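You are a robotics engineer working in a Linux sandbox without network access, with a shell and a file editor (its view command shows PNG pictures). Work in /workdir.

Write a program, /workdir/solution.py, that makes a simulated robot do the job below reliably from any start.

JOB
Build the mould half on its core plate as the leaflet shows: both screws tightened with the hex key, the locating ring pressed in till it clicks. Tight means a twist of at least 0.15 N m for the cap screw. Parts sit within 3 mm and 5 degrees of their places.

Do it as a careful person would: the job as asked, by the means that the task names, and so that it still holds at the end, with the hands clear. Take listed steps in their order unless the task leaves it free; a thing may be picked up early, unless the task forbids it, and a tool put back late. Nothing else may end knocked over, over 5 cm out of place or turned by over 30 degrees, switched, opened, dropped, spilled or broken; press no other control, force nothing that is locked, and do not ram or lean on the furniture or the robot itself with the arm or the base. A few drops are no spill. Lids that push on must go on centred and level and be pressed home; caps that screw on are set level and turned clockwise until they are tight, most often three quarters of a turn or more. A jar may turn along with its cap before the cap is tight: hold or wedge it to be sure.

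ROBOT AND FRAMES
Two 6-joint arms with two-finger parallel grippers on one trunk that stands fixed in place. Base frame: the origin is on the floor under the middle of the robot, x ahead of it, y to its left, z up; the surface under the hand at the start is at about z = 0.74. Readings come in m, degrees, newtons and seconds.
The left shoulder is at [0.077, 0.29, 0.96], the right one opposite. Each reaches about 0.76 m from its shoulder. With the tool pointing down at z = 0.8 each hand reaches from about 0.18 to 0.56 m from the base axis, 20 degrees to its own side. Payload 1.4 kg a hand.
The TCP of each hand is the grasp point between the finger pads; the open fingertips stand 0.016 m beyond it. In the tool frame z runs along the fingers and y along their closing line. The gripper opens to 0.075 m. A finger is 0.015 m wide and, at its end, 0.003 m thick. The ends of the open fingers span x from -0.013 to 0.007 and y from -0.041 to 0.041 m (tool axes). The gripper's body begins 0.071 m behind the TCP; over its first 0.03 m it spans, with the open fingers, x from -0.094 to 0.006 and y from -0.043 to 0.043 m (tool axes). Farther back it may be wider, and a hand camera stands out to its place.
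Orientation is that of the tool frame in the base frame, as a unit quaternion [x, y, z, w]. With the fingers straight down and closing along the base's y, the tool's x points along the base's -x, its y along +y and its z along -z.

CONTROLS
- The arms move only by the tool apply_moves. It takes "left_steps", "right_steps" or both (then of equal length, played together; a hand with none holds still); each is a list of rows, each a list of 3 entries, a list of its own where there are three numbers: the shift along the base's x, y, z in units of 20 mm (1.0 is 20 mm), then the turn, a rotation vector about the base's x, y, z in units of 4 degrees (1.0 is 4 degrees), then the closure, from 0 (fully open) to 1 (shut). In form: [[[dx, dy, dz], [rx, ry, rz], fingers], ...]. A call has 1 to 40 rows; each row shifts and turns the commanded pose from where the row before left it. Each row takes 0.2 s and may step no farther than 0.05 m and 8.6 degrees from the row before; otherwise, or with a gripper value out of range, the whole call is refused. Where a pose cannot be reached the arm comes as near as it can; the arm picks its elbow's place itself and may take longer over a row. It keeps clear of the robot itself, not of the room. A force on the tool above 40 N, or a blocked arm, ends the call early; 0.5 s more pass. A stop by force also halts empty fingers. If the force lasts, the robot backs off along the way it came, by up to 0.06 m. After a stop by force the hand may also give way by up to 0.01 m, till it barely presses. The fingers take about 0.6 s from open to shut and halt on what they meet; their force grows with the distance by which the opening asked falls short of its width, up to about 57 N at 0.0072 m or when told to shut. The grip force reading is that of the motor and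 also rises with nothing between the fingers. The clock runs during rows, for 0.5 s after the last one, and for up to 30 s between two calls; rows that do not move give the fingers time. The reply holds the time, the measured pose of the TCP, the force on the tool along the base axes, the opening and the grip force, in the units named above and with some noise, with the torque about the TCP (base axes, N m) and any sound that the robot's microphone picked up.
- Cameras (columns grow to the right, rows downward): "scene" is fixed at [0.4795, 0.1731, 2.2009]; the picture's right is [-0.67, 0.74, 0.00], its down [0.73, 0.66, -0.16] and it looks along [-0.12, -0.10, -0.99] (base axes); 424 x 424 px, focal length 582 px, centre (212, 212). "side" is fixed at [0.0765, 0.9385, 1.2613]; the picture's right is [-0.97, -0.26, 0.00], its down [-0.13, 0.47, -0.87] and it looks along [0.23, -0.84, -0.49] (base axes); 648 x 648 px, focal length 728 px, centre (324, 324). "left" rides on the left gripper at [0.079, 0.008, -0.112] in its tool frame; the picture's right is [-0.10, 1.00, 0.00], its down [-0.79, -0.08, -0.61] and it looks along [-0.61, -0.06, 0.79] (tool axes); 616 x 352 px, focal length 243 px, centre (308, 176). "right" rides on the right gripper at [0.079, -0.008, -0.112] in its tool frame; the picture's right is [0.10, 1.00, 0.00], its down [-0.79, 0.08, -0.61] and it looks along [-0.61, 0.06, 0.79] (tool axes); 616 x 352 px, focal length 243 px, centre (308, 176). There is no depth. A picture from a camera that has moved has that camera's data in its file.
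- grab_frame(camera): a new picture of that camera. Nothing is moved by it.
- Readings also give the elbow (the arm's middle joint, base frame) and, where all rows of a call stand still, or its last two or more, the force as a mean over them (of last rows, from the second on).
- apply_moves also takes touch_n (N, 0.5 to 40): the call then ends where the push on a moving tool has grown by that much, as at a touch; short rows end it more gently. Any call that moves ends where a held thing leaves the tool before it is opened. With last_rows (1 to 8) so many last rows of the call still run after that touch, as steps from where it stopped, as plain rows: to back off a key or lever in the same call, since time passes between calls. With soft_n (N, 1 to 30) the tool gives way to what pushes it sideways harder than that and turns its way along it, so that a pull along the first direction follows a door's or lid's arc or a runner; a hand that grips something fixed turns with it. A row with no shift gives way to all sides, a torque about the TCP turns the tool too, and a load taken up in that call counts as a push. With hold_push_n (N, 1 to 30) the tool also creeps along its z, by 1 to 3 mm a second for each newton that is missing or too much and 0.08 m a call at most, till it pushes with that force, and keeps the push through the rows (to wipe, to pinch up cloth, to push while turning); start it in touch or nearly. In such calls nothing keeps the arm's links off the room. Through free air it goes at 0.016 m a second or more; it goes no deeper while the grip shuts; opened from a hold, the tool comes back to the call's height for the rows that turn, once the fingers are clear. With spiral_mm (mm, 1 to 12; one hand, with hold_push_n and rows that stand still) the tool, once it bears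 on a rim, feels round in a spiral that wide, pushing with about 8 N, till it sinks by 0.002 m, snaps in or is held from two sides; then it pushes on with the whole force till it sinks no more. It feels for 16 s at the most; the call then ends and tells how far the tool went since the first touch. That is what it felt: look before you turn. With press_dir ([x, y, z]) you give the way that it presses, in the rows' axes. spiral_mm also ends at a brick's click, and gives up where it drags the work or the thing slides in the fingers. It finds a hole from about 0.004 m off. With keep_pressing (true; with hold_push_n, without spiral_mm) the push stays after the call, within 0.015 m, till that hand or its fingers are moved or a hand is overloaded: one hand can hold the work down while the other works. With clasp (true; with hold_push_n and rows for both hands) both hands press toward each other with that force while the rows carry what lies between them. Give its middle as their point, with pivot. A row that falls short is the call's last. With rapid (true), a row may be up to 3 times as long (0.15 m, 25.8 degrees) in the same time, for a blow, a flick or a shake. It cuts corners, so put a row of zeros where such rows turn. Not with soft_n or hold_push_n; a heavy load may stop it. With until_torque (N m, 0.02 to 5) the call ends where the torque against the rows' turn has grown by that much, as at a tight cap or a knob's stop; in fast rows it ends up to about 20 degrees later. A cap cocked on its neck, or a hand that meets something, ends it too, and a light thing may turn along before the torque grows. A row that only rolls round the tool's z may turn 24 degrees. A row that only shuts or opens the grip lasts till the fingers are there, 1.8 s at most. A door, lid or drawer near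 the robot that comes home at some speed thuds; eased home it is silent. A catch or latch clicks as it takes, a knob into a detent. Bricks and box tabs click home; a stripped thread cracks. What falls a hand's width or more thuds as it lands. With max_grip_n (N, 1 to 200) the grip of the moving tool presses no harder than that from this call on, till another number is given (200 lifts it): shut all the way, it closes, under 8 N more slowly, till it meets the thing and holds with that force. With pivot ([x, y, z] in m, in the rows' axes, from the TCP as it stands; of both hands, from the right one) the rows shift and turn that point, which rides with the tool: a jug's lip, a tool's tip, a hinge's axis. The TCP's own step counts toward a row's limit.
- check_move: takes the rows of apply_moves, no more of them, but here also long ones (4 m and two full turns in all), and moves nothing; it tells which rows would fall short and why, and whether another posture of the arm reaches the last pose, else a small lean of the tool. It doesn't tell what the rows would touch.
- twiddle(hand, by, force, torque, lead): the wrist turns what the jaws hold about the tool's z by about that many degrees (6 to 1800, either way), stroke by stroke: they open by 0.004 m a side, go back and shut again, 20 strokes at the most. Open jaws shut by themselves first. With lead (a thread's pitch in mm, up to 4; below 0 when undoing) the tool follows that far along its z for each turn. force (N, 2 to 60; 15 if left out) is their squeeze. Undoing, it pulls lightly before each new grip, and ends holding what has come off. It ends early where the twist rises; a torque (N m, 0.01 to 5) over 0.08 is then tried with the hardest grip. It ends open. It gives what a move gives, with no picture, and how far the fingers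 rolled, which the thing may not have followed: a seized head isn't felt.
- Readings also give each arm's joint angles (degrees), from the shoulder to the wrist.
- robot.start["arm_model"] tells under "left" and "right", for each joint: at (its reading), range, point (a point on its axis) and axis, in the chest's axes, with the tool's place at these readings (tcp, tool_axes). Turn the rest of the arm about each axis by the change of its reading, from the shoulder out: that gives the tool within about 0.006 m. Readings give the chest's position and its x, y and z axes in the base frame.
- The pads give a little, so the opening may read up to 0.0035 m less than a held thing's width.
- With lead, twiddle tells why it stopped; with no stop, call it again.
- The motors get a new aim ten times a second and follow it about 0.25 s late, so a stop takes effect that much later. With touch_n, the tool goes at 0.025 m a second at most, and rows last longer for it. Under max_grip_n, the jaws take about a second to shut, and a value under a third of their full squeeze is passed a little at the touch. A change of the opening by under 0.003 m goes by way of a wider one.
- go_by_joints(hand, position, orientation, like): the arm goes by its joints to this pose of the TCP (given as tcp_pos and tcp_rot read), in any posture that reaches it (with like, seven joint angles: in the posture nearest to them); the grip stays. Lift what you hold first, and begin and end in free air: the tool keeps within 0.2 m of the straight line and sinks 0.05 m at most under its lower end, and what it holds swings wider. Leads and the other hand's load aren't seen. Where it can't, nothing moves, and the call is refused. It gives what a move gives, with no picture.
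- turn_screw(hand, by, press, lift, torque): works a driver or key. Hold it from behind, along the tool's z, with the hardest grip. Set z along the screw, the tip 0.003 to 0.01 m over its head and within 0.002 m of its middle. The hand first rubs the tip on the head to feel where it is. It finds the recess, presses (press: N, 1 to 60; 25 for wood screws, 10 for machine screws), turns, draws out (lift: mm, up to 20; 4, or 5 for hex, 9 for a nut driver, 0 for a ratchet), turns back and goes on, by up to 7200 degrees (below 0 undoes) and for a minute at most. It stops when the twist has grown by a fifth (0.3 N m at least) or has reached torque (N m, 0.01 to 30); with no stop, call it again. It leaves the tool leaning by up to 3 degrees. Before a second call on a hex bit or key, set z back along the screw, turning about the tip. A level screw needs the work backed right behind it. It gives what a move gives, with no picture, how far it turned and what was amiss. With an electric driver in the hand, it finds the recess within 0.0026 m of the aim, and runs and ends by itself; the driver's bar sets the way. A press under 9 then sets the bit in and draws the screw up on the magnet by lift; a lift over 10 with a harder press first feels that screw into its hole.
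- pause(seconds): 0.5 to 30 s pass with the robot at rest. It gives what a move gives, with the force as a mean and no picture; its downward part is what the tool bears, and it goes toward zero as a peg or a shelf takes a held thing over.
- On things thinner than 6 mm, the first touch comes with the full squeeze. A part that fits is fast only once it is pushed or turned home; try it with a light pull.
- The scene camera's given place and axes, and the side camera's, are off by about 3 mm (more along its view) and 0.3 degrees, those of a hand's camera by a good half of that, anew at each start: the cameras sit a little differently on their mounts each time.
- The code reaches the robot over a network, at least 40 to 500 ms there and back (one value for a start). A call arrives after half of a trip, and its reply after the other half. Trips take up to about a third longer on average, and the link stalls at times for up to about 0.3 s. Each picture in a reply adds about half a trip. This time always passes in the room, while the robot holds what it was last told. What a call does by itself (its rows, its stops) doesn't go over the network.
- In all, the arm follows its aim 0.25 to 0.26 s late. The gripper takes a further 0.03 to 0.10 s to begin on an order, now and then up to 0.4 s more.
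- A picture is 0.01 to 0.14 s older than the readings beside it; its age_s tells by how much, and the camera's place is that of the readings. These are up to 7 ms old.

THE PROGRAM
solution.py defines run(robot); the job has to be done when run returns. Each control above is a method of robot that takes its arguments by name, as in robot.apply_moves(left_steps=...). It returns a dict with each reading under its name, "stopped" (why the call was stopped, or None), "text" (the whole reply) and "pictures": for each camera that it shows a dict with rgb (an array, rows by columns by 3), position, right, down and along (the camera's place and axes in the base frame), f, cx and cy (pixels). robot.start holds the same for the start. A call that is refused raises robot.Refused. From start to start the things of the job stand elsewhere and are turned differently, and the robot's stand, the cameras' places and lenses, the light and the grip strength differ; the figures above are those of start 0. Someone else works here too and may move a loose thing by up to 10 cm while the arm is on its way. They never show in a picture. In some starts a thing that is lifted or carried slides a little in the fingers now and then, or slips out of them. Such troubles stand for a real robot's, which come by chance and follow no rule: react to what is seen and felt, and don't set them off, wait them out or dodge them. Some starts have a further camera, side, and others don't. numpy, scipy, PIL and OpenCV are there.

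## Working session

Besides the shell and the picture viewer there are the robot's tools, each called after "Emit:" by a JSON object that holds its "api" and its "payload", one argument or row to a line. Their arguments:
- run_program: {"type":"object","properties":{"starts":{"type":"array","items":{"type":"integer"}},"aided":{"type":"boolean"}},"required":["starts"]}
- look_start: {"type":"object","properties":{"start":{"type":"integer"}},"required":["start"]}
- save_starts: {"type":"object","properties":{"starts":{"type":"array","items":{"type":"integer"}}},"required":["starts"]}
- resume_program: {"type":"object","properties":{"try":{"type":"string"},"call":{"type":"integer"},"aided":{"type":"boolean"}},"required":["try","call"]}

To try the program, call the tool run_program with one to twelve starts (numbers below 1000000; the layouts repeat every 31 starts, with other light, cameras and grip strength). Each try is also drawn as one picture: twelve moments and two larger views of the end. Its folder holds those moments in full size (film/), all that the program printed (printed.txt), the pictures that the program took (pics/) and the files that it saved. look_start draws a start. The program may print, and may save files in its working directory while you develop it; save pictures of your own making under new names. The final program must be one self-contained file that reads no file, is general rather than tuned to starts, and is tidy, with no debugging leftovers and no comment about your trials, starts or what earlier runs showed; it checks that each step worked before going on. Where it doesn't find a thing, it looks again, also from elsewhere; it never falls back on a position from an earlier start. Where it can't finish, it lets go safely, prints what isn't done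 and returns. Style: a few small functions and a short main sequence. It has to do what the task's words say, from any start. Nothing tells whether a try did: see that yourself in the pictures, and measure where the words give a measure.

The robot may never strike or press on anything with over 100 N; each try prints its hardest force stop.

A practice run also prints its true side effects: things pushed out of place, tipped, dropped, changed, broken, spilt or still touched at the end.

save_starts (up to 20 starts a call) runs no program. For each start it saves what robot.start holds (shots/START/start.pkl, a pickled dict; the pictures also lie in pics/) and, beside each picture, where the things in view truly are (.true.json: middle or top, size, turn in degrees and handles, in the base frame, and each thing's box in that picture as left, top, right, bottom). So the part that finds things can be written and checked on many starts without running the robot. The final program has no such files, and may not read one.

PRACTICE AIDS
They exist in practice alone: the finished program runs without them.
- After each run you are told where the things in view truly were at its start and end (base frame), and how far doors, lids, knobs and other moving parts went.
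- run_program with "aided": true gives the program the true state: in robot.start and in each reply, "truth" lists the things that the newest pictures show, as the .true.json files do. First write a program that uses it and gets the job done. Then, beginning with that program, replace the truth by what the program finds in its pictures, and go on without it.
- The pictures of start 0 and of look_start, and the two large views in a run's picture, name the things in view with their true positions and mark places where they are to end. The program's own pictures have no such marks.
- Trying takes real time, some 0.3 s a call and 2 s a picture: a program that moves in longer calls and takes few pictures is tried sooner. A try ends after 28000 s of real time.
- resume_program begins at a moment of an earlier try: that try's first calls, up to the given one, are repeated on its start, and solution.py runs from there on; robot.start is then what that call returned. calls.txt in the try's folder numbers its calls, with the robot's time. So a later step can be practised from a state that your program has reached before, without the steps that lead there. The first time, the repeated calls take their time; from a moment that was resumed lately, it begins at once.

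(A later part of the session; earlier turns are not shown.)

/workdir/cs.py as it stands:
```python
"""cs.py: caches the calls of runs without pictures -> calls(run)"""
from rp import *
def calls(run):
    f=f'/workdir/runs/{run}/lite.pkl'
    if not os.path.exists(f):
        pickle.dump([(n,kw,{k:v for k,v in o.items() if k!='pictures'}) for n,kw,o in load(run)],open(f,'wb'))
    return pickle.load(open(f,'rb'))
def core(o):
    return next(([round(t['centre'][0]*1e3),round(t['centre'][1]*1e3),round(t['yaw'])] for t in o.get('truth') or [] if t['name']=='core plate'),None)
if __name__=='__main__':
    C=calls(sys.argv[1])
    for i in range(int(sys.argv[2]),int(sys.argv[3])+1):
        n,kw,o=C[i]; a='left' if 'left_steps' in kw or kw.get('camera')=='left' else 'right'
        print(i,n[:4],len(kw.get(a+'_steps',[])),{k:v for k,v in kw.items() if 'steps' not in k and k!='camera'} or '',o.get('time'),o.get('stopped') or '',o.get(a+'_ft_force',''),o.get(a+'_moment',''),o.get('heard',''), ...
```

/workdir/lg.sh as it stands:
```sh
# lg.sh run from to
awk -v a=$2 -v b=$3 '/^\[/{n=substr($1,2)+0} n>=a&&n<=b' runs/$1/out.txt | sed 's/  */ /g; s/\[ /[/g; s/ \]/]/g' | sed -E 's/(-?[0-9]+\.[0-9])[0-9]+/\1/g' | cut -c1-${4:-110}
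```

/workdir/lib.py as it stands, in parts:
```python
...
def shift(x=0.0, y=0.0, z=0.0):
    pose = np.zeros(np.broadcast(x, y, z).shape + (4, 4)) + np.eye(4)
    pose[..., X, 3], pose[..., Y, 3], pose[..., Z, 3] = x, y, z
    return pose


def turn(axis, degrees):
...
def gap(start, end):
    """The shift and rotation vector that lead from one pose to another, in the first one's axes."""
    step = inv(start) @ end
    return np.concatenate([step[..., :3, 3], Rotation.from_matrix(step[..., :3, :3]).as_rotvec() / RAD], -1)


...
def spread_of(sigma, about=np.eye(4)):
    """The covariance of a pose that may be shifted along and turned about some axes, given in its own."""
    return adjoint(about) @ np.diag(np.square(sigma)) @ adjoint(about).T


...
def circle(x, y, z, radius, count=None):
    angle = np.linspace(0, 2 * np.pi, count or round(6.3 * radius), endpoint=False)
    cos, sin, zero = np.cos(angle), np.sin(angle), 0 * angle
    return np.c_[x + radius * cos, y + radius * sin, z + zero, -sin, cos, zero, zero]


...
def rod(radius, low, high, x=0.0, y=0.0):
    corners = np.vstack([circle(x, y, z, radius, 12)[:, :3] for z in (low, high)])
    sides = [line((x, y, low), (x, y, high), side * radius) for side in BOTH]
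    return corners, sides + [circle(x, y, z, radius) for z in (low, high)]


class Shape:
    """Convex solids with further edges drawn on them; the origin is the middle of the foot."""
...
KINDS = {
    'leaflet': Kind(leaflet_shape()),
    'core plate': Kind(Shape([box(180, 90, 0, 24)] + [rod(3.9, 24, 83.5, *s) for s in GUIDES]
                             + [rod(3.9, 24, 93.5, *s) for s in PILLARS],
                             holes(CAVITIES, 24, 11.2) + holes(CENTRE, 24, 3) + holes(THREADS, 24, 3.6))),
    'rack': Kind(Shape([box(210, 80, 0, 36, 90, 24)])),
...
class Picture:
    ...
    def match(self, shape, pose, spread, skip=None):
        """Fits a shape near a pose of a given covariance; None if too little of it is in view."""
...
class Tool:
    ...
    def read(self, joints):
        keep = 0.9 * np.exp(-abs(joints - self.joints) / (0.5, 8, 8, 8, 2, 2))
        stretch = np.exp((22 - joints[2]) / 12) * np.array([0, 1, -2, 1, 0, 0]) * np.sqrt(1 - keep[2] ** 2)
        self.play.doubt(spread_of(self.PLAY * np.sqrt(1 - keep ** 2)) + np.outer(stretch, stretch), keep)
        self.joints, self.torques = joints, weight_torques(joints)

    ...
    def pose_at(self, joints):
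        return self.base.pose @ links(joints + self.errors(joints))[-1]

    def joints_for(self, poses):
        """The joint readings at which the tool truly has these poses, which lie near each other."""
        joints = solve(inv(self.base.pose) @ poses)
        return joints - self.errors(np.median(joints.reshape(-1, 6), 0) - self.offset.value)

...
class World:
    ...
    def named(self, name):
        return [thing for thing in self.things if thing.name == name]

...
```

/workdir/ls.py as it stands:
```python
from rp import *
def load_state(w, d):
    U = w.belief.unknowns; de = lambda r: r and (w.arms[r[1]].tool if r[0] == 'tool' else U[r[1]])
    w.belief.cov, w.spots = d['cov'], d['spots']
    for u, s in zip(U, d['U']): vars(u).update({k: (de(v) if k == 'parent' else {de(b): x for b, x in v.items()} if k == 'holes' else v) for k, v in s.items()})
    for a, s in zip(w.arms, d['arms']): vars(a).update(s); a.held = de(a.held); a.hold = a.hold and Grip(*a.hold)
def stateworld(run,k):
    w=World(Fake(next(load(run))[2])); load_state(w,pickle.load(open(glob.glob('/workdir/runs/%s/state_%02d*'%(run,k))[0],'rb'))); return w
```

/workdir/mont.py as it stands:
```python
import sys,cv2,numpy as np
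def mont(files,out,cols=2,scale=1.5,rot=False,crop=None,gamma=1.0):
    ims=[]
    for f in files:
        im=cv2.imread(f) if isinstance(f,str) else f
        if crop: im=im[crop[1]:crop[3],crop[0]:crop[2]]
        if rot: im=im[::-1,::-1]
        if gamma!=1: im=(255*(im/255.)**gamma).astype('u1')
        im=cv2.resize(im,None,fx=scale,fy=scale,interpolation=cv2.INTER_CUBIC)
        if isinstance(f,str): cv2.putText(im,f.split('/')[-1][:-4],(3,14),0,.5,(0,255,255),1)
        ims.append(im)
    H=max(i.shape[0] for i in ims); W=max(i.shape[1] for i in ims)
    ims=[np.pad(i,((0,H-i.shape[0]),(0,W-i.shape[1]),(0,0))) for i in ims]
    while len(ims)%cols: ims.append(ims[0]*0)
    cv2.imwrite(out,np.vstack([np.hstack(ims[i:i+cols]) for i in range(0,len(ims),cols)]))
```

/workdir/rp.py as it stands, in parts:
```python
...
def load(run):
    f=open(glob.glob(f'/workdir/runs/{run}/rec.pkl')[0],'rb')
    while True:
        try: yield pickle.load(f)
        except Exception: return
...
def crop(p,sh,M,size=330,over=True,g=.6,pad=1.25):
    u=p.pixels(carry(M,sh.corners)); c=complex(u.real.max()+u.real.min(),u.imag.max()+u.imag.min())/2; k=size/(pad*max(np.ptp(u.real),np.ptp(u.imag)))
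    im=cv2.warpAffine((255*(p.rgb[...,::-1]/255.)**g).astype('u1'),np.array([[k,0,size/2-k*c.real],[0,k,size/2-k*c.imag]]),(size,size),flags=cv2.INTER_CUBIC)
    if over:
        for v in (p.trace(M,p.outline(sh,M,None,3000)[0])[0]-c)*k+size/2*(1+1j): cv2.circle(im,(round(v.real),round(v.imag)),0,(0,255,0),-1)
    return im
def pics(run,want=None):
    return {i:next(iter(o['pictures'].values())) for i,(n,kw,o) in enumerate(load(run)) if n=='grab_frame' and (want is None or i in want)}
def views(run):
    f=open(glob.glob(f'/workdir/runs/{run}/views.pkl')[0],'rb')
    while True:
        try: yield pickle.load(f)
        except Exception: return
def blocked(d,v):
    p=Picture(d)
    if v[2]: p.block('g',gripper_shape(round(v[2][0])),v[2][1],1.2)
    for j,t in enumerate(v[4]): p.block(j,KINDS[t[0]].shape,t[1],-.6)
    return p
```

```bash
cd /workdir && grep -h "screw ends" runs/015*/out.txt | sed 's/  */ /g' | cut -c1-90 | awk '{printf "%s | ", $0} NR%2==0{print ""}'; sh lg.sh 015_start18 1120 1175 130; echo; sh lg.sh 015_start29 1010 1125 130; cat sv.py
```

```text
[405] screw ends True [73.91 0.09 16.73] [0.81 0.27 0.29] | [766] screw ends True [-74.32 0.5 16.66] [0.8 0.31 0.7 ] | 
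[702] screw ends True [73.86 -0.61 16.64] [0.92 0.31 0.68] | [942] screw ends True [-73.92 -0.35 16.65] [0.85 0.31 0.59] | 
[532] screw ends True [73.96 0.86 16.88] [0.83 0.31 0.85] | [681] screw ends None [-74.69 0.52 16.8 ] [0.78 0.31 0.43] | 
[426] screw ends True [73.18 0.2 16.95] [0.67 0.31 2.26] | [815] screw ends True [-75.99 0.43 16.83] [0.48 0.31 0.69] | 
[577] screw ends True [73.45 0.96 16.78] [0.92 0.31 5.02] | [1105] screw ends True [-73.95 1.34 16.5 ] [0.85 0.31 1.97] | 
[591] screw ends True [75.28 -1.27 16.76] [0.71 0.31 1.76] | [771] screw ends True [-73.59 -0.06 16.83] [0.81 0.31 0.38] | 
[391] screw ends True [74.75 -0.01 16.74] [0.81 0.31 0.94] | [539] screw ends True [-73.58 0.09 16.84] [0.69 0.31 1.83] | 
[637] screw ends True [72.65 -1.01 16.84] [0.41 0.31 3.37] | [855] screw ends True [-73.47 -0.41 16.83] [0.71 0.31 0.05] | 
[422] screw ends True [75.1 -0.6 16.79] [0.73 0.31 0.08] | [661] screw ends True [-74.01 0.2 16.74] [0.79 0.31 0.07] | 
[777] screw ends True [76.46 -2.19 16.66] [0.71 0.29 8.86] | [1002] screw ends True [-73.48 -0.56 16.82] [0.84 0.31 0.45] | 
[561] screw ends True [73.77 0.15 16.72] [0.82 0.21 0.29] | [885] screw ends True [-74.22 -0.52 16.75] [0.84 0.31 0.22] | 
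[437] screw ends True [73.62 -0.52 16.84] [0.7 0.31 0.07] | [750] screw ends True [-74.04 0. 16.78] [0.63 0.3 0.08] | 
[1121] left True [0.8 0.6 2.0] [0.1 0.2 0.0 -0.1 -0.0 -0.7]
[1121] === STEP 10 press_ring t=2386
[1121] plan locating ring left tilt 45 x 0 w 36 price 5.7 take 2.5 use 2.4 
[1124] confirm True [0.6 0.9 10.8] [1.3 0.5 0.0 -0.0 0. -1.2]
[1126] jolt locating ring [3.3 -0.1 0.2 0.0 -0.0 -0.0] [0.5 0.6]
[1126] LOST locating ring [0.6 1. 1.2]
[1126] confirm False [0.6 1. 1.2] [-0.0 0.0 -0. -0. -0. -0.0]
the locating ring is not where it was
[1129] found locating ring [322.4 -279.0 740.] 1.0 [0.7 1. 1.4]
[1129] plan locating ring left tilt 45 x 0 w 36 price 5.7 take 2.5 use 2.4 
[1134] jolt locating ring [3.8 -0.5 0.3 -0.0 -0.0 -4.0] [0.5 0.7]
[1134] confirm True [0.7 1. 2.8] [4.4 -0.5 0.0 -0.0 -0.0 -4.0]
[1136] LOST locating ring [0.6 1. 2.1]
[1136] confirm False [0.6 1. 2.1] [-0.0 -0.0 -0. 0. -0. 0.0]
the locating ring is not where it was
[1139] found locating ring [322.3 -279.3 739.9] 1.0 [0.8 1. 3.8]
[1139] plan locating ring left tilt 45 x 0 w 36 price 5.7 take 2.5 use 2.4 
[1144] jolt locating ring [4.3 -0.6 0.3 -0.0 -0.0 -2.3] [0.5 0.7]
[1144] confirm True [0.7 1. 2.5] [4.8 -0.7 0.0 -0.0 -0.0 -2.3]
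[1149] width 34.5 [-0.1 -0.4 -0.2 0.0 -0.1 -0.2]
[1150] SLIP [325.2 -284.3 766.8] stopped in row 6 (left hand): the held thing left the tool; the commanded pose is now the measure
[1150] TROUBLE
the locating ring slipped out of the fingers
[1155] found locating ring [318.5 -275.4 740.] 1.0 [0.8 1. 1.4]
[1155] plan locating ring left tilt 45 x 0 w 36 price 5.7 take 2.3 use 3.4 
[1160] jolt locating ring [4.0 -0.6 0.2 -0.0 -0.0 -2.1] [0.4 0.7]
[1160] confirm True [0.7 1. 1.7] [4.4 -0.6 0.0 -0.0 -0.0 -2.2]
[1162] LOST locating ring [0.6 1. 3.4]
[1162] confirm False [0.6 1. 3.4] [-0.0 -0.0 -0. -0. -0. 0.]
the locating ring is not where it was
[1165] found locating ring [319.3 -274.9 739.9] 1.0 [0.9 1. 1.9]
[1165] plan locating ring left tilt 45 x 0 w 36 price 6.1 take 2.3 use 3.0 
[1170] jolt locating ring [4.0 -1.2 0.2 -0.0 -0.0 -2.3] [0.5 0.7]
[1170] confirm True [0.7 1. 1.6] [4.4 -1.2 0.0 -0.0 -0.0 -2.3]
[1174] width 34.7 [-0.5 1.3 -1.2 0.2 0.2 -0.0]

[1010] sink to -1 [0.1 -0.5 -0.4 0.1 -0.0 -0.0]
[1014] left True [0.8 0.6 2.5] [0.1 -0.0 -0.2 -0.0 0.4 -0.6]
[1014] === STEP 10 press_ring t=2328
[1014] plan locating ring right tilt 38 x 0 w 36 price 3.7 take 1.7 use 2.0 
[1016] confirm True [0.6 1. 3.8] [0.7 -1.6 -0.0 -0. 0.0 -0.1]
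[1018] LOST locating ring [0.0 1. 0.0]
[1018] confirm False [0.0 1. 0.0] [-0.0 -0.1 0. -0. -0. -0.0]
the locating ring is not where it was
[1020] found locating ring [345.6 -445.3 740.] 1.0 [0.9 1. 0.5]
[1020] plan locating ring right tilt 38 x 0 w 36 price 4.1 take 2.1 use 2.0 
[1024] jolt locating ring [3.6 0.0 0.1 -0. 0.0 0.1] [0.6 0.7]
[1024] confirm True [0.7 1. 0.8] [3.8 0.0 0.0 0. 0.0 0.1]
[1028] width 34.5 [0.9 -2.3 -1.3 -0.1 -0. -0.1]
[1030] hold True [0.7 0.7 5.9] [-0.3 0.0 0.6 0.2 -1.4 0.]
[1034] jolt locating ring [-0.6 -0.0 0.9 -0.2 2.7 -0.] [0.5 0.6]
[1034] hold True [0.6 0.7 9.3] [-0.4 -0.0 0.7 -0.2 2.7 0.]
[1038] line 3 [-0.0 -1.0 -0.1 0.0 0.0 -0.1]
[1039] sink to 1 [0.3 -0.2 6. -0.0 -0.2 0.2]
[1040] wiggled [0.9 1.1 5.8 0.2 -0.6 0.2]
[1041] sink to 1 [1.6 1.3 6.0 0.3 -0.8 0.0]
[1042] wiggled [-0.6 1.5 5.8 0. -0.0 0.1]
[1043] sink to 1 [2. 1.5 6.4 0.0 -0.9 0.2]
[1044] wiggled [-0.5 1.7 5.9 0.1 -0.3 0.3]
[1045] sink to 1 [0.7 1.6 6.2 0.1 -0.7 -0.0]
[1046] wiggled [-0.5 1.0 5.8 0.1 -0.4 0.3]
[1047] sink to 1 [0.1 1.4 6.0 0.2 -0.6 0.2]
[1048] wiggled [1.9 0.5 6.0 0.1 -0.6 0.4]
[1052] hold True [0.7 0.7 0.8] [-0.2 -0.0 0.1 0.0 2.1 0.]
[1055] sink to 1 [0.8 0.3 5.2 -0.0 -0.6 0.2]
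[1056] wiggled [0.3 1.4 5.5 -0.0 -0.2 0.1]
[1057] sink to 1 [2.5 -0.2 5.8 -0.0 -1.0 0.0]
[1058] wiggled [-0.1 1.0 5.5 -0.2 -0.3 0.1]
[1059] sink to 1 [0.7 1.0 6.0 -0.2 -0.5 0.3]
[1060] wiggled [-0.0 1.2 5.6 0.0 -0.4 0.3]
[1061] sink to 1 [0.6 1.9 5.6 0.0 -0.6 0.3]
[1062] wiggled [0.8 1.6 5.7 0.1 -0.5 0.4]
[1063] sink to 1 [1.6 1.1 6.7 0.2 -0.6 0.]
[1064] TROUBLE
the right arm was stopped in row 26 (right hand): the force on the tool passed its limit at 40 N (the readings are from after the 
[1068] hold True [0.3 0.7 0.8] [0.0 -0.0 0.0 -0.0 0.0 -0.]
[1070] jolt locating ring [-1.3 0.0 -0.3 0.0 -2.0 -0.] [0.4 0.6]
[1070] hold True [0.6 0.7 10.4] [-0.7 0.1 -0.4 0.0 -2.0 0.]
[1078] left True [0.7 1. 0.3] [-0.3 1.2 0. 0. -0.0 -0.1]
[1080] plan locating ring right tilt 38 x 0 w 36 price 3.7 take 1.2 use 2.5 
[1090] width 34.8 [0.5 -1.9 -0.3 -0.2 0.0 -0.1]
[1092] hold True [0.5 0.7 6.3] [0.7 0.0 0.9 -0.5 -0.3 -0.]
[1094] jolt locating ring [-0.5 -0.5 0.2 -0.5 -0.6 0.] [0.5 0.6]
[1094] hold True [0.6 0.7 2.1] [-0.2 -0.4 0.0 -0.5 -0.6 0.]
[1099] sink to 1 [0.8 0.4 4.1 0.0 -0.3 0.1]
[1100] wiggled [0.3 1.2 3.9 -0.1 -0.3 0.0]
[1101] sink to 1 [1.5 1.0 5.4 -0.1 -0.5 0.0]
[1102] wiggled [1.0 1.7 4.7 -0.2 -0.2 -0.0]
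[1103] sink to 1 [1.1 0.0 4.8 -0.1 -0.4 -0.1]
[1104] wiggled [2.2 1.4 5.3 -0.0 -0.5 0.2]
[1105] sink to 1 [2.3 1.5 5.5 -0.0 -0.8 0.1]
[1106] wiggled [2.1 1.2 5.2 0.3 -0.5 0.2]
[1107] sink to 1 [2.3 1.6 5.4 0.2 -0.7 0.0]
[1108] wiggled [0.1 1.6 5.0 0.1 -0.1 0.2]
[1112] hold True [0.6 0.7 1.2] [0.1 0.1 0.0 0.6 -2.0 0.]
[1115] sink to 1 [-0.2 -1.2 5.1 0.0 0.0 -0.1]
[1116] wiggled [-1.6 0.6 3.9 0.0 0.3 0.2]
[1117] sink to 1 [-0.6 0.8 4.5 0.1 -0.0 0.1]
[1118] wiggled [-1.3 1.7 3.7 -0.2 0.1 0.4]
[1122] jolt locating ring [-0.4 0.7 3.6 -0.2 -0.4 -0.0] [0.1 0.6]
[1122] left True [0.6 0.7 4.6] [-0.1 0.6 3.3 -0.2 -0.4 -0.0]
"""sv.py run:n ... : the nearest earlier view of each, whole, with beliefs"""
from rp import *
ims=[]; raw='-raw' in sys.argv; top='-top' in sys.argv
for a in sys.argv[1:]:
    if ':' not in a: continue
    run,n=a.split(':'); v=[v for v in views(run) if v[0]<=int(n)][-1]; p=blocked(pics(run,[v[0]])[v[0]],v); k=4 if top else 2
    im=draw(p,[] if raw else [(j,KINDS[t[0]].shape,t[1]) for j,t in enumerate(v[4])],k)
    if top: im=im[:200*k,208*k:408*k].copy()
    cv2.putText(im,f'{run[9:]}:{v[0]}',(5,35),0,1.2,(0,255,255),2); ims.append(im)
mont(ims,'v/a.png',min(len(ims),3 if top else 2),.65 if len(ims)>1 else 1)
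```

```bash
cd /workdir && cat > cv.py <<'EOF'
"""cv.py NAME run:n ... : crops round a thing, raw and with belief"""
from rp import *
ims=[]; name=sys.argv[1]; pad=float(os.environ.get('PAD',1.5))
for a in sys.argv[2:]:
    run,n=a.split(':'); v=[v for v in views(run) if v[0]<=int(n)][-1]; p=blocked(pics(run,[v[0]])[v[0]],v)
    t=min((t for t in v[4] if t[0]==name),key=lambda t:norm(t[1][:3,3]))
    im=np.vstack([crop(p,KINDS[name].shape,t[1],300,o,pad=pad) for o in (False,True)])
    cv2.putText(im,f'{run[9:]}:{v[0]}',(5,25),0,.8,(0,255,255),2); ims.append(im)
mont(ims,'v/a.png',min(len(ims),5),1)
EOF
python cv.py 'locating ring' 015_start18:1124 015_start18:1134 015_start18:1146 015_start29:1024 015_start29:1038
```

```text
(no output)
```

View /workdir/v/a.png

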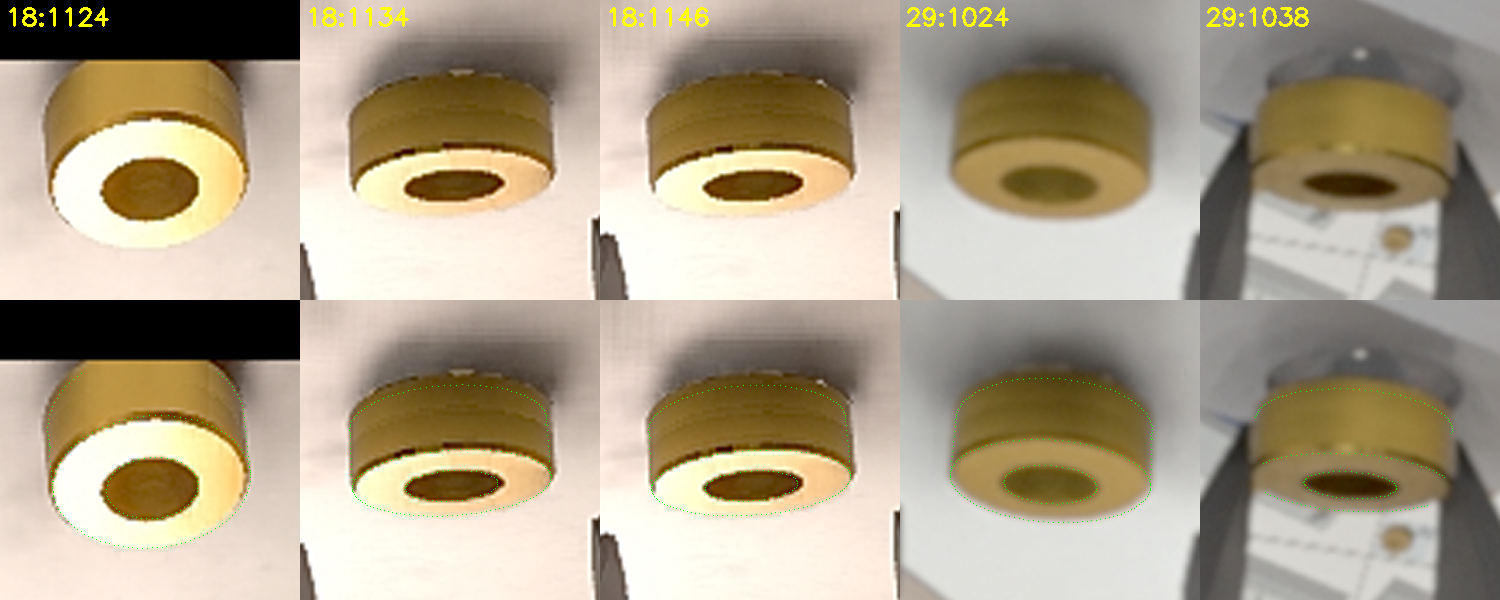

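```bash
cd /workdir && cat > fr.py <<'EOF'
from rp import *
name=sys.argv[1]; D=[]
for run in sorted(os.path.basename(r) for r in glob.glob('runs/015*')):
    V=[(v,j,t) for v in views(run) if v[1] for j,t in enumerate(v[4]) if t[0]==name and t[5] is None and not t[2] and t[4] and t[4][1]>.8 and t[4][0]>.45 and norm(t[1][:3,3])<260]
    V=V[:3]+V[-4:]; P=pics(run,{v[0][0] for v in V})
    D+=[(P[v[0]],v,j) for v,j,t in V]
pickle.dump(D,open('/tmp/fr.pkl','wb')); print(len(D))
EOF
python fr.py 'locating ring'; cat > fr2.py <<'EOF'
from rp import *
D=[(blocked(d,v),v,j) for d,v,j in pickle.load(open('/tmp/fr.pkl','rb'))]
def shape(top,rt,rh,rs,zb):
    c,e=rod(rs,zb,top-.6)
    return Shape([(np.vstack([c,circle(0,0,top,rt,12)[:,:3]]),e[:3])],[circle(0,0,top,rt),circle(0,0,top,rh)])
def simple(top,r,rh,zb): return Shape([rod(r,zb,top)],[circle(0,0,top,rh)])
def score(S):
    R=[]
    for p,v,j in D:
        best=None
        M=v[4][j][1]; e=inv(M)[:2,3]; e=e/norm(e)
        for k in (0,3):
            m=p.match(S,M@shift(*e*k),spread_of((1,1,.15,.1,.1,.01)),j)
            if best is None or m.support>best.support: best=m
        R.append(best.support)
    return np.mean(R),np.quantile(R,.1)
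print('old',score(KINDS['locating ring'].shape))
for f,x in ((simple,[11.8,17.9,8.3,.3]),(shape,[12,17.5,8.3,18,.5])):
    b=score(f(*x))
    for st in (.3,.15):
        for i in range(len(x)):
            for d in (st,-st):
                y=list(x); y[i]+=d; s=score(f(*y))
                if s[0]>b[0]: x,b=y,s; break
        print(np.array(x),np.array(b),flush=True)
EOF
python fr2.py
```

```text
68
old (0.7430772520271225, 0.6438422925913511)
[11.5 17.9  8.3  0.3] [0.75 0.65]
[11.5  17.9   8.15  0.3 ] [0.76 0.66]
[12.3 17.2  8.6 18.   0.2] [0.88 0.76]
[12.3  17.05  8.75 18.    0.2 ] [0.89 0.78]
```

```bash
cd /workdir && python - <<'EOF'
src=open('fr2.py').read().split("print('old'")[0]; exec(src)
def shape(top,rt,rh,rs,zb,rb,ch):
    c,e=rod(rs,.8,top-ch)
    return Shape([(np.vstack([c,circle(0,0,top,rt,12)[:,:3]]),e[:2])],[circle(0,0,top,rt),circle(0,0,top,rh),circle(0,0,zb,rb)])
for x in ([12,17.1,8.7,18,.2,18,.7],[12.6,17,8.8,18,.5,18,.7]):
    b=score(shape(*x))
    for st in (.25,.12):
        for i in range(len(x)-1):
            for d in (st,-st):
                y=list(x); y[i]+=d; s=score(shape(*y))
                if s[0]>b[0]: x,b=y,s; break
        print(np.array(x),np.array(b)*100,flush=True)
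EOF
grep -h "pressed\|  touch\|  press " runs/015*/out.txt | sed 's/  */ /g' | cut -d' ' -f2- | paste - - - | cut -c1-170; grep -l "locating ring" shots/*/pics/*.true.json | head -2
```

```text
[12.25 17.1   8.95 18.    0.2  18.    0.7 ] [88.97 81.55]
[12.37 17.1   8.95 17.88  0.32 18.    0.7 ] [89.24 82.95]
[12.6  17.    8.8  17.75  0.5  18.    0.7 ] [88.99 80.87]
[12.6  17.    8.92 17.87  0.5  18.    0.7 ] [89.05 80.96]
touch [ 1.86 -0.17 0.42]	press 10 [ 0.76 -0.31 -2.29] [-4.1, -2.0, 11.9]	pressed True [-0.34 0.57 94.33]
touch [ 0.27 -0.56 -1.95]	press 10 [-0.32 -0.1 -4.58] [0.2, -0.1, 10.6]	pressed True [ 0.02 -0.25 94.79]
touch [-1.27 0.7 -0.62]	press 10 [-1.74 -0.07 -2.36] [1.2, -0.4, 11.5]	pressed True [ 0.12 -0.3 94.81]
touch [-0.6 0.35 0.11]	press 10 [-1.13 1.02 -2.33] [1.9, -0.5, 12.2]	pressed True [ 0.15 0.21 95.12]
touch [2.35 0.07 2.34]	press 10 [ 0.27 -2.44 0.13] [0.0, -0.2, 13.1]	pressed True [-0.05 -0.11 95.17]
touch [ 0.61 0.96 -0.33]	press 10 [-0.28 0.53 -4.83] [-2.8, -2.2, 10.9]	pressed True [ 0.32 -0.05 95.52]
touch [ 0.35 0.11 -0.72]	press 10 [ 0.1 0.43 -2.21] [1.0, 0.9, 10.8]	pressed True [-0.57 0.18 94.96]
touch [ 0.73 -1.14 0.27]	press 10 [ 0.46 0.29 -3.76] [-4.6, 4.2, 10.8]	pressed True [ 0.01 0.03 95.58]
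touch [ 0.78 0.05 -1.02]	press 10 [ 0.46 0.84 -4.6 ] [0.6, -1.2, 9.3]	pressed True [-0.49 0.15 96.32]
touch [ 0.38 -0.37 0.65]	press 10 [-0.33 -0.63 -4.35] [-7.2, -3.6, 9.6]	pressed True [ 0.53 0.33 95.11]
touch [-1.1 -1.16 6.05]	press 10 [-0.9 -0.53 3.92] [0.3, -1.2, 12.9]	pressed True [-0.16 0.28 96.68]
touch [-0.41 -0.12 -0.18]	press 16 [-1.59 -0.26 -3.41] [1.2, -0.3, 17.4]	pressed True [-0.24 0.29 95.13]
touch [ 0.71 -0.95 1.15]	press 10 [ 0.04 -1.02 -2.24] [-0.1, 0.9, 11.3]	pressed True [ 0.64 -0.02 93.88]
```

```bash
cd /workdir && python - <<'EOF'
from ls import *
for run in sorted(os.path.basename(r) for r in glob.glob('runs/015*')):
    a,b=stateworld(run,6),stateworld(run,8); out=[]
    for i in (0,1):
        q=a.arms[i].tool.joints_for(shift(430,200*a.arms[i].side,770)@turn(Y,160))
        out.append((b.arms[i].tool.pose_at(q)-a.arms[i].tool.pose_at(q))[:3,3].round(1))
    print(run[9:],'core',gap(a.core.pose,b.core.pose).round(1),'L',out[0],'R',out[1],'screws',[s.local[:2,3].round(1) for s in b.named('cap screw')])
EOF
sh lg.sh 015_start29 185 230 150;  sh lg.sh 015_start29 360 420 150
```

```text
10 core [ 1.  -0.4 -0.  -0.   0.1 -0.4] L [ 0.1  0.4 -0.8] R [0.3 0.9 0.1] screws [array([73.8, -0. ]), array([-74.3,   0.5])]
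12 core [-1.6  0.4  0.   0.2 -0.  -0.5] L [ 0.9 -1.6 -0.5] R [ 1.1 -1.4  1.5] screws [array([73.6, -1. ]), array([-73.9,  -0.3])]
16 core [-0.4  0.2 -0.   0.1 -0.1 -0. ] L [-1.   0.1 -0.4] R [-0.5  0.8  0.2] screws [array([74. ,  0.9]), array([-74.7,   0.5])]
17 core [ 1.2  0.8  0.1 -0.1  0.   0. ] L [ 1.3 -0.4  0. ] R [ 0.2 -1.2 -0.1] screws [array([73.2,  0.2]), array([-76. ,   0.4])]
18 core [ 0.5 -1.4 -0.  -0.   0.1  0.4] L [ 0.6 -0.1 -0.4] R [0.1 0.4 0.4] screws [array([73.4,  1. ]), array([-73.9,   1.3])]
20 core [ 0.   0.4  0.1  0.1 -0.1  0.1] L [ 0.6 -0.   0.2] R [-0.4  0.1 -0.2] screws [array([75.1, -1. ]), array([-73.6,  -0.1])]
25 core [-0.4 -0.8  0.3 -0.  -0.1 -0. ] L [ 0.1 -0.2  0.1] R [ 1.4 -0.3  0.5] screws [array([74.7,  0. ]), array([-73.6,   0.1])]
26 core [ 0.1  0.   0.   0.1 -0.1 -0. ] L [ 0.4 -0.2 -0.2] R [-0.5 -0.5  0.2] screws [array([72.6, -1. ]), array([-73.5,  -0.4])]
28 core [-0.9  0.6 -0.   0.   0.  -0.1] L [-0.5 -0.2  0. ] R [-0.8 -0.3 -0.1] screws [array([75.2, -0.5]), array([-74. ,   0.2])]
29 core [-0.4  1.5  0.2  0.1 -0.1 -0.1] L [ 0.5 -0.8  0.2] R [-1.7  0.6 -0.1] screws [array([76.3, -1.9]), array([-73.5,  -0.6])]
4 core [-0.9  0.5  0.  -0.  -0.  -0.5] L [-0.5  0.3  0. ] R [-0.2 -2.   0.5] screws [array([73.7,  0.4]), array([-74.2,  -0.5])]
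6 core [-0.3  0.2 -0.  -0.2 -0.   0.3] L [ 0.3  1.  -0.4] R [ 0.7 -0.3 -0.5] screws [array([73.6, -0.4]), array([-74.,   0.])]
[188] left True [0.9 0.7 13.3] [0.0 -0.2 -0.6 1.5 -0.4 0.5]
[188] plan hex key right tilt 52 x 0 w 16 price 26.1 take 2.3 use 23.4 
[196] width 15.2 [-0.1 -0.3 0.3 -0.1 -0.0 0.0]
[198] hold True [0.8 0.9 2.0] [0.0 0.9 0.1 0.7 -0.0 0.6]
[198] stroke 23.8 60 66
[199] watcher 3.6 dist 241 across -94 down -3 [-30. 27. 119. -29. -1. -1.]
[203] across True [0.8 1. 1.9] True [0.8 0.5 2.8] [1.1 -0.0 -0.7] core [0.7 0.4 0.6]
[203] hold True [0.8 0.5 2.8] [0.4 -0.4 -0.6 -0.3 0.0 -0.0]
[206] across True [0.7 1. 0.7] True [0.8 0.5 0.1] [-0.0 -0. 0.1] core [0.6 0.5 0.4]
[209] across True [0.7 1. 0.8] True [0.8 0.5 0.2] [0.0 0.0 0.2] core [0.7 0.5 1.0]
[212] across True [0.7 1. 0.5] True [0.8 0.5 0.0] [-0.3 -0. -0.2] core [0.7 0.5 1.0]
[212] line 3 [0.5 0.4 0.0 0.1 0.0 0.0]
[213] key [0.5 -0.6 -1.2 -0.5 0.2 0.1]
[214] in? [2.7 0.6 4.2]
[214] in? [2.7 0.6 4.2]
[215] in? [3.3 3.6 3.5]
[215] STROKE 0 1 search screw [74. -0.0 23.4] end [4.8 -1.0 3.5] False
[217] watcher 3.3 dist 291 across -94 down 17 [-29. 21. 103. 13. -1. -1.]
[220] across True [0.7 1. 1.0] True [0.9 0.4 0.1] [-0.4 0. 0.0] core [0.7 0.9 1.1]
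[221] key [0.9 -0.8 -0.8 -0.6 -0.2 0.0]
[222] in? [-0.4 0.5 3.1]
[223] in? [-1.1 -7.6 -9.0]
[224] in? [-3.6 -8.4 -9.5]
[224] STROKE 0 1 search screw [73.9 -0.1 23.4] end [-9.1 -1.0 -9.5] False
[226] watcher 3.3 dist 291 across -93 down 17 [-29. 15. 111. 0. -1. -1.]
[229] across True [0.7 1. 0.2] True [0.8 0.4 0.3] [-0.7 0.0 0.1] core [0.8 0.5 1.0]
[362] across True [0.7 1. 0.1] True [0.7 0.4 0.1] [-0.2 0.0 0.2] core [0.8 0.5 1.2]
[365] across True [0.7 1. 1.1] True [0.8 0.4 0.3] [0.5 0. -0.0] core [0.8 0.5 1.5]
[368] across True [0.7 1. 0.1] True [0.8 0.4 0.3] [-0.0 0. -0.0] core [0.8 0.5 1.2]
[371] across True [0.7 1. 0.0] True [0.8 0.4 0.3] [-0.0 0.0 0.3] core [0.8 0.5 1.5]
[371] line 4 [-0.9 0.3 -2.4 0.3 -0.1 -0.1]
[372] key [0.2 -0.9 -0.7 -0.8 -0.2 0.1]
[373] in? [-0.4 0.6 0.0]
[373] in? [-0.4 0.6 0.0]
[374] STROKE 0 0 direct screw [74.2 -0.8 22.1] end [-0.8 -0.5 -0.3] False
[376] watcher 3.3 dist 291 across -93 down 17 [-29. 21. 102. 13. -1. -1.]
[379] across True [0.7 1. 0.1] True [0.9 0.4 0.1] [-0.5 0.0 0.0] core [0.8 0.9 1.9]
[380] key [-0.1 -1. -0.9 -0.8 0.0 0.1]
[381] in? [0.9 -1.9 0.2]
[381] in? [0.9 -1.9 0.2]
[382] STROKE 0 0 direct screw [74.3 -0.8 21.9] end [-0.8 -0.1 0.0] False
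[384] watcher 3.3 dist 291 across -94 down 17 [-29. 15. 111. 1. -1. -1.]
[387] across True [0.7 1. 0.2] True [0.8 0.4 0.1] [-0.4 0. 0.2] core [0.8 0.5 0.9]
[388] key [-0.2 -0.9 -0.7 -0.8 0.0 0.1]
[389] in? [0.5 -1.5 0.5]
[389] in? [0.5 -1.5 0.5]
[390] STROKE 0 0 direct screw [74.3 -0.8 21.7] end [-1.0 -0.6 0.0] False
[392] watcher 3.3 dist 291 across -93 down 17 [-29. 15. 111. 1. -1. -1.]
[395] across True [0.7 0.9 0.3] True [0.8 0.4 0.1] [-0.3 -0. 0.1] core [0.8 0.4 1.1]
[398] across True [0.8 0.9 1.4] True [0.8 0.4 0.0] [0.0 -0. -0.1] core [0.8 0.4 1.4]
[401] across True [0.8 0.9 0.7] True [0.8 0.4 0.2] [0.5 -0. -0.3] core [0.8 0.4 1.4]
[404] across True [0.8 1. 1.1] True [0.8 0.4 0.1] [-0.1 -0. -0.1] core [0.8 0.4 1.0]
[404] line 3 [-0.9 0.8 -1.5 0.1 0.3 -0.0]
[405] key [-0.5 -1.0 -0.5 -0.8 0.0 0.1]
[406] in? [-0.2 -0.0 -0.2]
[406] in? [-0.2 -0.0 -0.2]
[407] STROKE 0 0 direct screw [74.4 -1.0 21.5] end [-0.0 0.8 -0.1] False
[409] watcher 3.3 dist 291 across -94 down 17 [-29. 21. 103. 13. -1. -1.]
[413] across True [0.7 0.9 0.9] True [0.8 0.4 0.2] [-0.5 0.0 0.0] core [0.8 0.6 1.8]
[416] across True [0.7 1. 0.8] True [0.9 0.4 0.0] [-0.0 0.0 0.0] core [0.8 0.9 1.0]
[419] across True [0.7 1. 0.2] True [0.8 0.4 0.1] [-0.0 0.0 -0.0] core [0.8 0.9 0.9]
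[420] key [-0.4 -1.0 -1.1 -0.8 0.0 0.1]
```

```bash
cd /workdir && grep -E "in\?|STROKE" runs/015_start29/out.txt | awk -F'[][]' '$2>229 && $2<263 || $2>420 && $2<500' | sed 's/  */ /g' | sed -E 's/(\.[0-9])[0-9]+/\1/g; s/screw.*end/end/' | cut -c1-60 | paste - - - - ; python cs.py 015_start29 213 216 | cut -c1-200;  PAD=1.5 python cv.py 'hex key' 015_start29:211 015_start29:212 015_start29:220 015_start29:228 015_start29:229
```

```text
[234] in? [-0.1 -1.0 3.2]	[235] in? [3.5 2.5 4.7]	[236] in? [4.2 1.8 4.0]	[236] STROKE 0 1 search end [ 3.6 -2.7 4.0] False
[243] in? [-1.0 0.5 3.2]	[244] in? [-5.4 -6.5 -8.9]	[245] in? [-7.2 -6.8 -9.4]	[245] STROKE 0 1 search end [-9.5 2.8 -9.4] False
[258] in? [-0.8 0.4 3.3]	[259] in? [3.1 1.7 4.7]	[260] in? [3.5 2.1 4.3]	[260] STROKE 0 1 search end [ 3.6 -2.0 4.3] False
[421] in? [ 0.3 -0.4 -0.2]	[421] in? [ 0.3 -0.4 -0.2]	[422] STROKE 0 0 direct end [-1.0 -1.3 0.0] False	[439] in? [4.3 2.4 4.3]
[440] in? [-0.1 4.0 4.4 ]	[441] in? [4.7 4.7 3.7]	[441] STROKE 0 1 search end [ 6.5 -1.7 3.7] False	[449] in? [ 0.8 -1.8 2.9]
[450] in? [0.8 2.7 4.7]	[451] in? [4.1 3.5 4.4 ]	[451] STROKE 0 1 search end [ 5.1 -1.8 4.4 ] False	[468] in? [-0.3 0.1 3.0]
[469] in? [3.1 1.0 4.8]	[470] in? [ 5.9 -0.4 4.1]	[470] STROKE 0 1 search end [ 2.5 -5.3 4.1] False	[480] in? [ 0.2 -1.4 3.4]
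[481] in? [1.5 1.9 4.8]	[482] in? [4.7 2.8 4.4]	[482] STROKE 0 1 search end [ 4.8 -2.7 4.4] False	[498] in? [-0.0 -1.1 3.6]
[499] in? [ 5.3 -5.2 -6.0]			
213 appl 22  401.4  [0.1, 1.2, 0.3] [0.02, 0.01, 0.02]  [592, -78, 82]
214 appl 10  404.1  [5.0, 1.9, 5.2] [-0.07, 0.12, -0.05]  [592, -78, 82]
215 appl 13 {'until_torque': 0.22399999999999998} 407.4  [-2.7, -2.2, 2.2] [0.01, -0.01, 0.05]  [592, -78, 82]
216 appl 6  409.2  [-0.9, -0.2, -1.6] [0.02, -0.04, -0.04]  [592, -78, 82]
```

View /workdir/v/a.png

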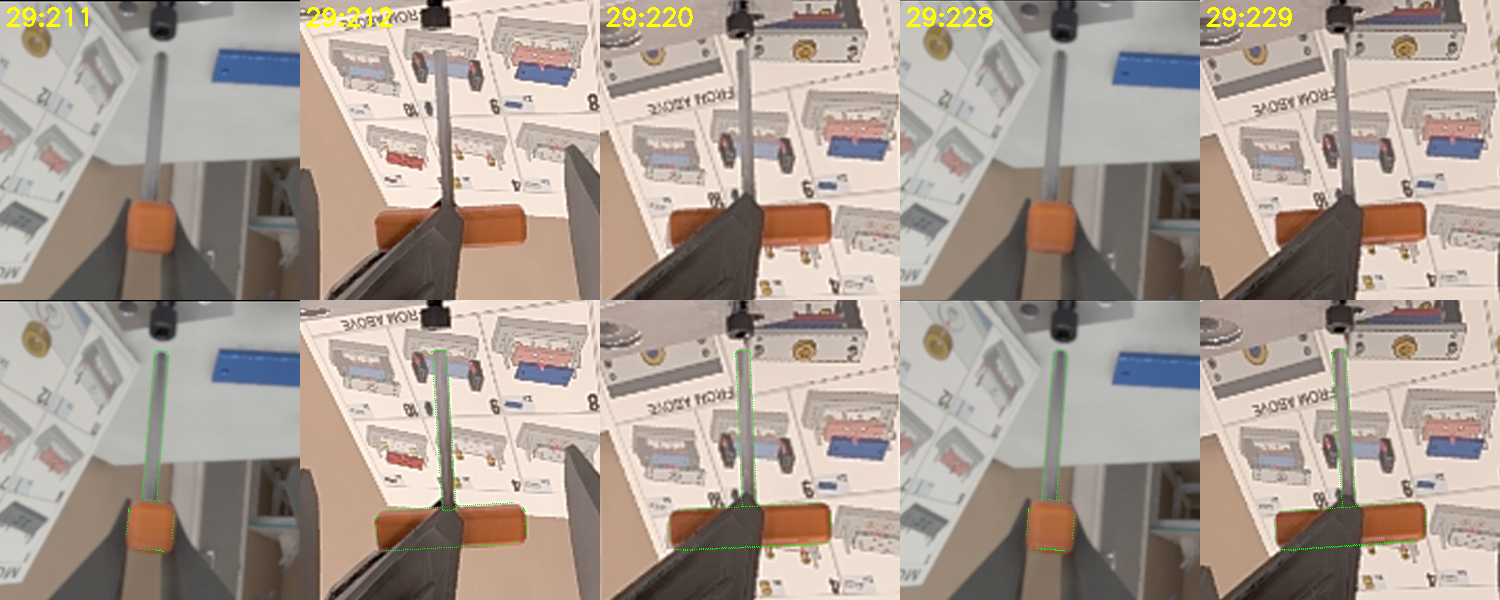

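```bash
cd /workdir && cat > sl.py <<'EOF'
import re,glob,sys,numpy as np
np.set_printoptions(precision=1,suppress=True,linewidth=200)
R=[]
for f in sorted(glob.glob(f'runs/{sys.argv[1]}*/out.txt')):
    I=[]; prev='N'
    for l in open(f):
        if '] stroke' in l: prev='N'
        if 'in?' in l: I.append(np.array(l.split('[')[2].strip(' ]\n').split(),float))
        if 'STROKE' in l:
            r='D' if 'direct' in l else 'x' if 'STROKE 0 1' in l else 's'; R.append((f.split('start')[1][:-8],prev,r,I)); prev=r; I=[]
D=np.array([r[3][0] for r in R if r[2]=='D']); print('direct',len(D),D.mean(0),D.std(0),'z q',np.quantile(D[:,2],[0,.02,.5,.9,.98,1]))
for n,prev,r,I in R:
    if r!='D': print(n,prev,r,'%.1f %.1f %.1f >'%tuple(I[0]),*('%.0f'%i[2] for i in I[1:]),end=' | ')
EOF
python sl.py 015
```

```text
direct 458 [-0.3 -0.4  0.1] [0.6 0.8 0.7] z q [-2.6 -1.7  0.1  1.   1.8  2.4]
12 N s 0.6 -1.1 3.3 > 3 -1 | 12 D x -1.1 -0.1 -2.9 > -3 -3 | 12 x x 0.8 2.0 4.8 > 6 5 | 12 D s 0.6 -1.6 -2.9 > -3 -2 | 12 s x 0.3 -1.2 -2.9 > -3 -3 | 12 D s 0.1 -1.1 -2.9 > -3 -3 | 12 D x -0.7 -0.3 -3.2 > -3 -3 | 12 x x -0.4 -0.3 -3.1 > -3 -3 | 12 D s -0.9 -0.5 3.5 > -0 -0 | 12 N x -0.4 -1.2 5.4 > 5 5 | 12 D s -0.3 0.6 5.2 > 1 1 | 12 D s 0.8 -0.7 4.9 > 1 1 | 16 N x -1.4 -0.7 4.0 > 4 3 | 16 x s -0.3 -1.6 4.1 > 1 1 | 16 s s 0.8 -1.3 5.7 > 1 1 | 16 D s 0.2 -1.0 4.9 > 1 1 | 16 N x 1.6 0.0 5.5 > 6 6 | 16 x s -0.4 0.9 4.1 > 4 1 | 16 D s -0.0 0.8 5.3 > 1 1 | 16 s s 0.5 -0.4 5.3 > 2 2 | 16 s s -0.4 -0.7 5.9 > 1 1 | 17 N s -0.4 -0.9 4.2 > 4 1 | 17 D s 0.5 1.0 5.4 > 1 1 | 17 D x 0.6 -0.3 5.6 > 6 5 | 17 x s -0.1 -0.6 4.0 > 5 1 | 17 N s -0.1 -0.7 3.9 > 4 0 | 18 N s -0.6 1.1 3.0 > 3 -0 | 18 D s -0.1 1.4 4.0 > -0 -0 | 18 D s -0.1 -0.2 -3.2 > 1 1 | 18 D x 1.9 3.0 4.2 > 5 3 | 18 x x 1.1 2.9 4.3 > 4 3 | 20 N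 x 3.2 2.8 4.3 > 4 4 | 20 x x 0.0 -0.3 2.9 > 5 5 | 20 D s 1.2 0.1 4.6 > 1 1 | 20 D x 1.3 1.4 4.7 > 4 5 | 20 N s -1.3 0.9 3.3 > 3 0 | 25 N s -0.1 -0.3 4.3 > 4 1 | 25 D s -1.8 -1.2 5.2 > 1 1 | 25 N x -0.5 -0.2 4.8 > 5 4 | 25 D s -0.7 0.2 5.3 > 1 1 | 25 D s -0.3 -1.6 5.1 > 1 1 | 25 D s -1.6 0.0 5.0 > 1 1 | 25 s s -0.6 -0.0 5.4 > 1 1 | 25 D s 0.2 -1.3 5.5 > 1 1 | 26 N s 0.3 -0.4 3.5 > 3 0 | 26 D x -0.6 1.4 3.9 > -6 -7 | 26 D s 3.3 0.9 5.0 > 1 1 | 26 N s -0.2 0.2 4.4 > 4 2 | 26 D s -1.6 -0.6 5.0 > 0 0 | 28 N s -0.3 -0.3 3.4 > 3 1 | 28 D s 1.6 0.3 5.0 > 1 1 | 28 D s -1.8 0.5 5.1 > 1 1 | 28 D s 1.0 -0.7 5.3 > 1 1 | 28 N s -1.1 -1.5 3.4 > 3 1 | 28 D s -0.9 -2.7 3.8 > -0 -0 | 29 N x 2.7 0.7 4.2 > 4 4 | 29 x x -0.5 0.6 3.1 > -9 -10 | 29 x x -0.1 -1.1 3.2 > 5 4 | 29 x x -1.0 0.5 3.3 > -9 -9 | 29 x x -0.8 0.4 3.4 > 5 4 | 29 N s -0.6 -0.1 3.3 > 3 -1 | 29 D x 4.4 2.4 4.3 > 4 4 | 29 x x 0.8 -1.8 3.0 > 5 4 | 29 x x -0.4 0.1 3.1 > 5 4 | 29 x x 0.3 -1.4 3.4 > 5 4 | 29 x x -0.1 -1.1 3.6 > -6 -7 | 29 N s -0.1 -0.9 3.4 > 3 -1 | 29 D s 2.1 1.2 4.7 > -0 -0 | 29 N s 0.0 -0.9 3.3 > 3 0 | 4 N x 0.5 1.4 4.2 > 4 5 | 4 x x -0.7 0.0 3.3 > 5 5 | 4 x x -0.0 -0.4 3.8 > 5 5 | 4 x s -0.6 0.8 3.8 > 3 0 | 4 D s -0.5 1.2 4.0 > 1 1 | 4 D s -1.2 0.4 3.3 > 0 0 | 4 D s -0.4 0.9 3.8 > 0 0 | 4 D s -0.2 -0.2 3.4 > 0 0 | 4 D s -0.2 1.4 4.5 > 1 1 | 4 N x -0.7 -0.5 6.7 > 7 7 | 4 x x -0.2 0.1 5.4 > 6 6 | 4 D s 0.1 0.9 4.7 > 1 1 | 4 N s 0.6 -0.5 4.4 > 4 1 | 6 N x 0.1 -1.4 4.1 > 4 5 | 6 x s 1.9 -0.8 4.2 > -0 -0 | 6 s x 0.8 -0.7 4.0 > 4 5 | 6 D s 0.9 0.3 3.3 > -1 -1 | 6 D x 0.4 -0.7 3.5 > 4 5 | 6 D x 1.9 -0.6 3.9 > 4 5 | 6 D s 0.2 0.3 2.8 > -1 -1 | 6 s s -0.1 -0.6 3.1 > -2 -2 | 6 D s -1.1 -0.2 2.9 > -2 -2 | 6 D s 0.2 -0.1 3.3 > -1 -1 | 6 D s -0.6 -1.1 3.4 > -1 -1 | 6 N s -0.6 0.7 3.6 > 4 2 | 6 s x -0.9 0.7 4.9 > 5 6 | 6 x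 s -0.7 1.3 4.9 > 4 2 | 6 s x -0.3 -0.4 4.0 > 4 6 | 6 x x -0.1 -0.4 3.9 > 4 5 | 6 x s -0.1 0.3 3.8 > 6 1 | 6 D s -1.2 1.0 3.4 > -1 -1 | 
```

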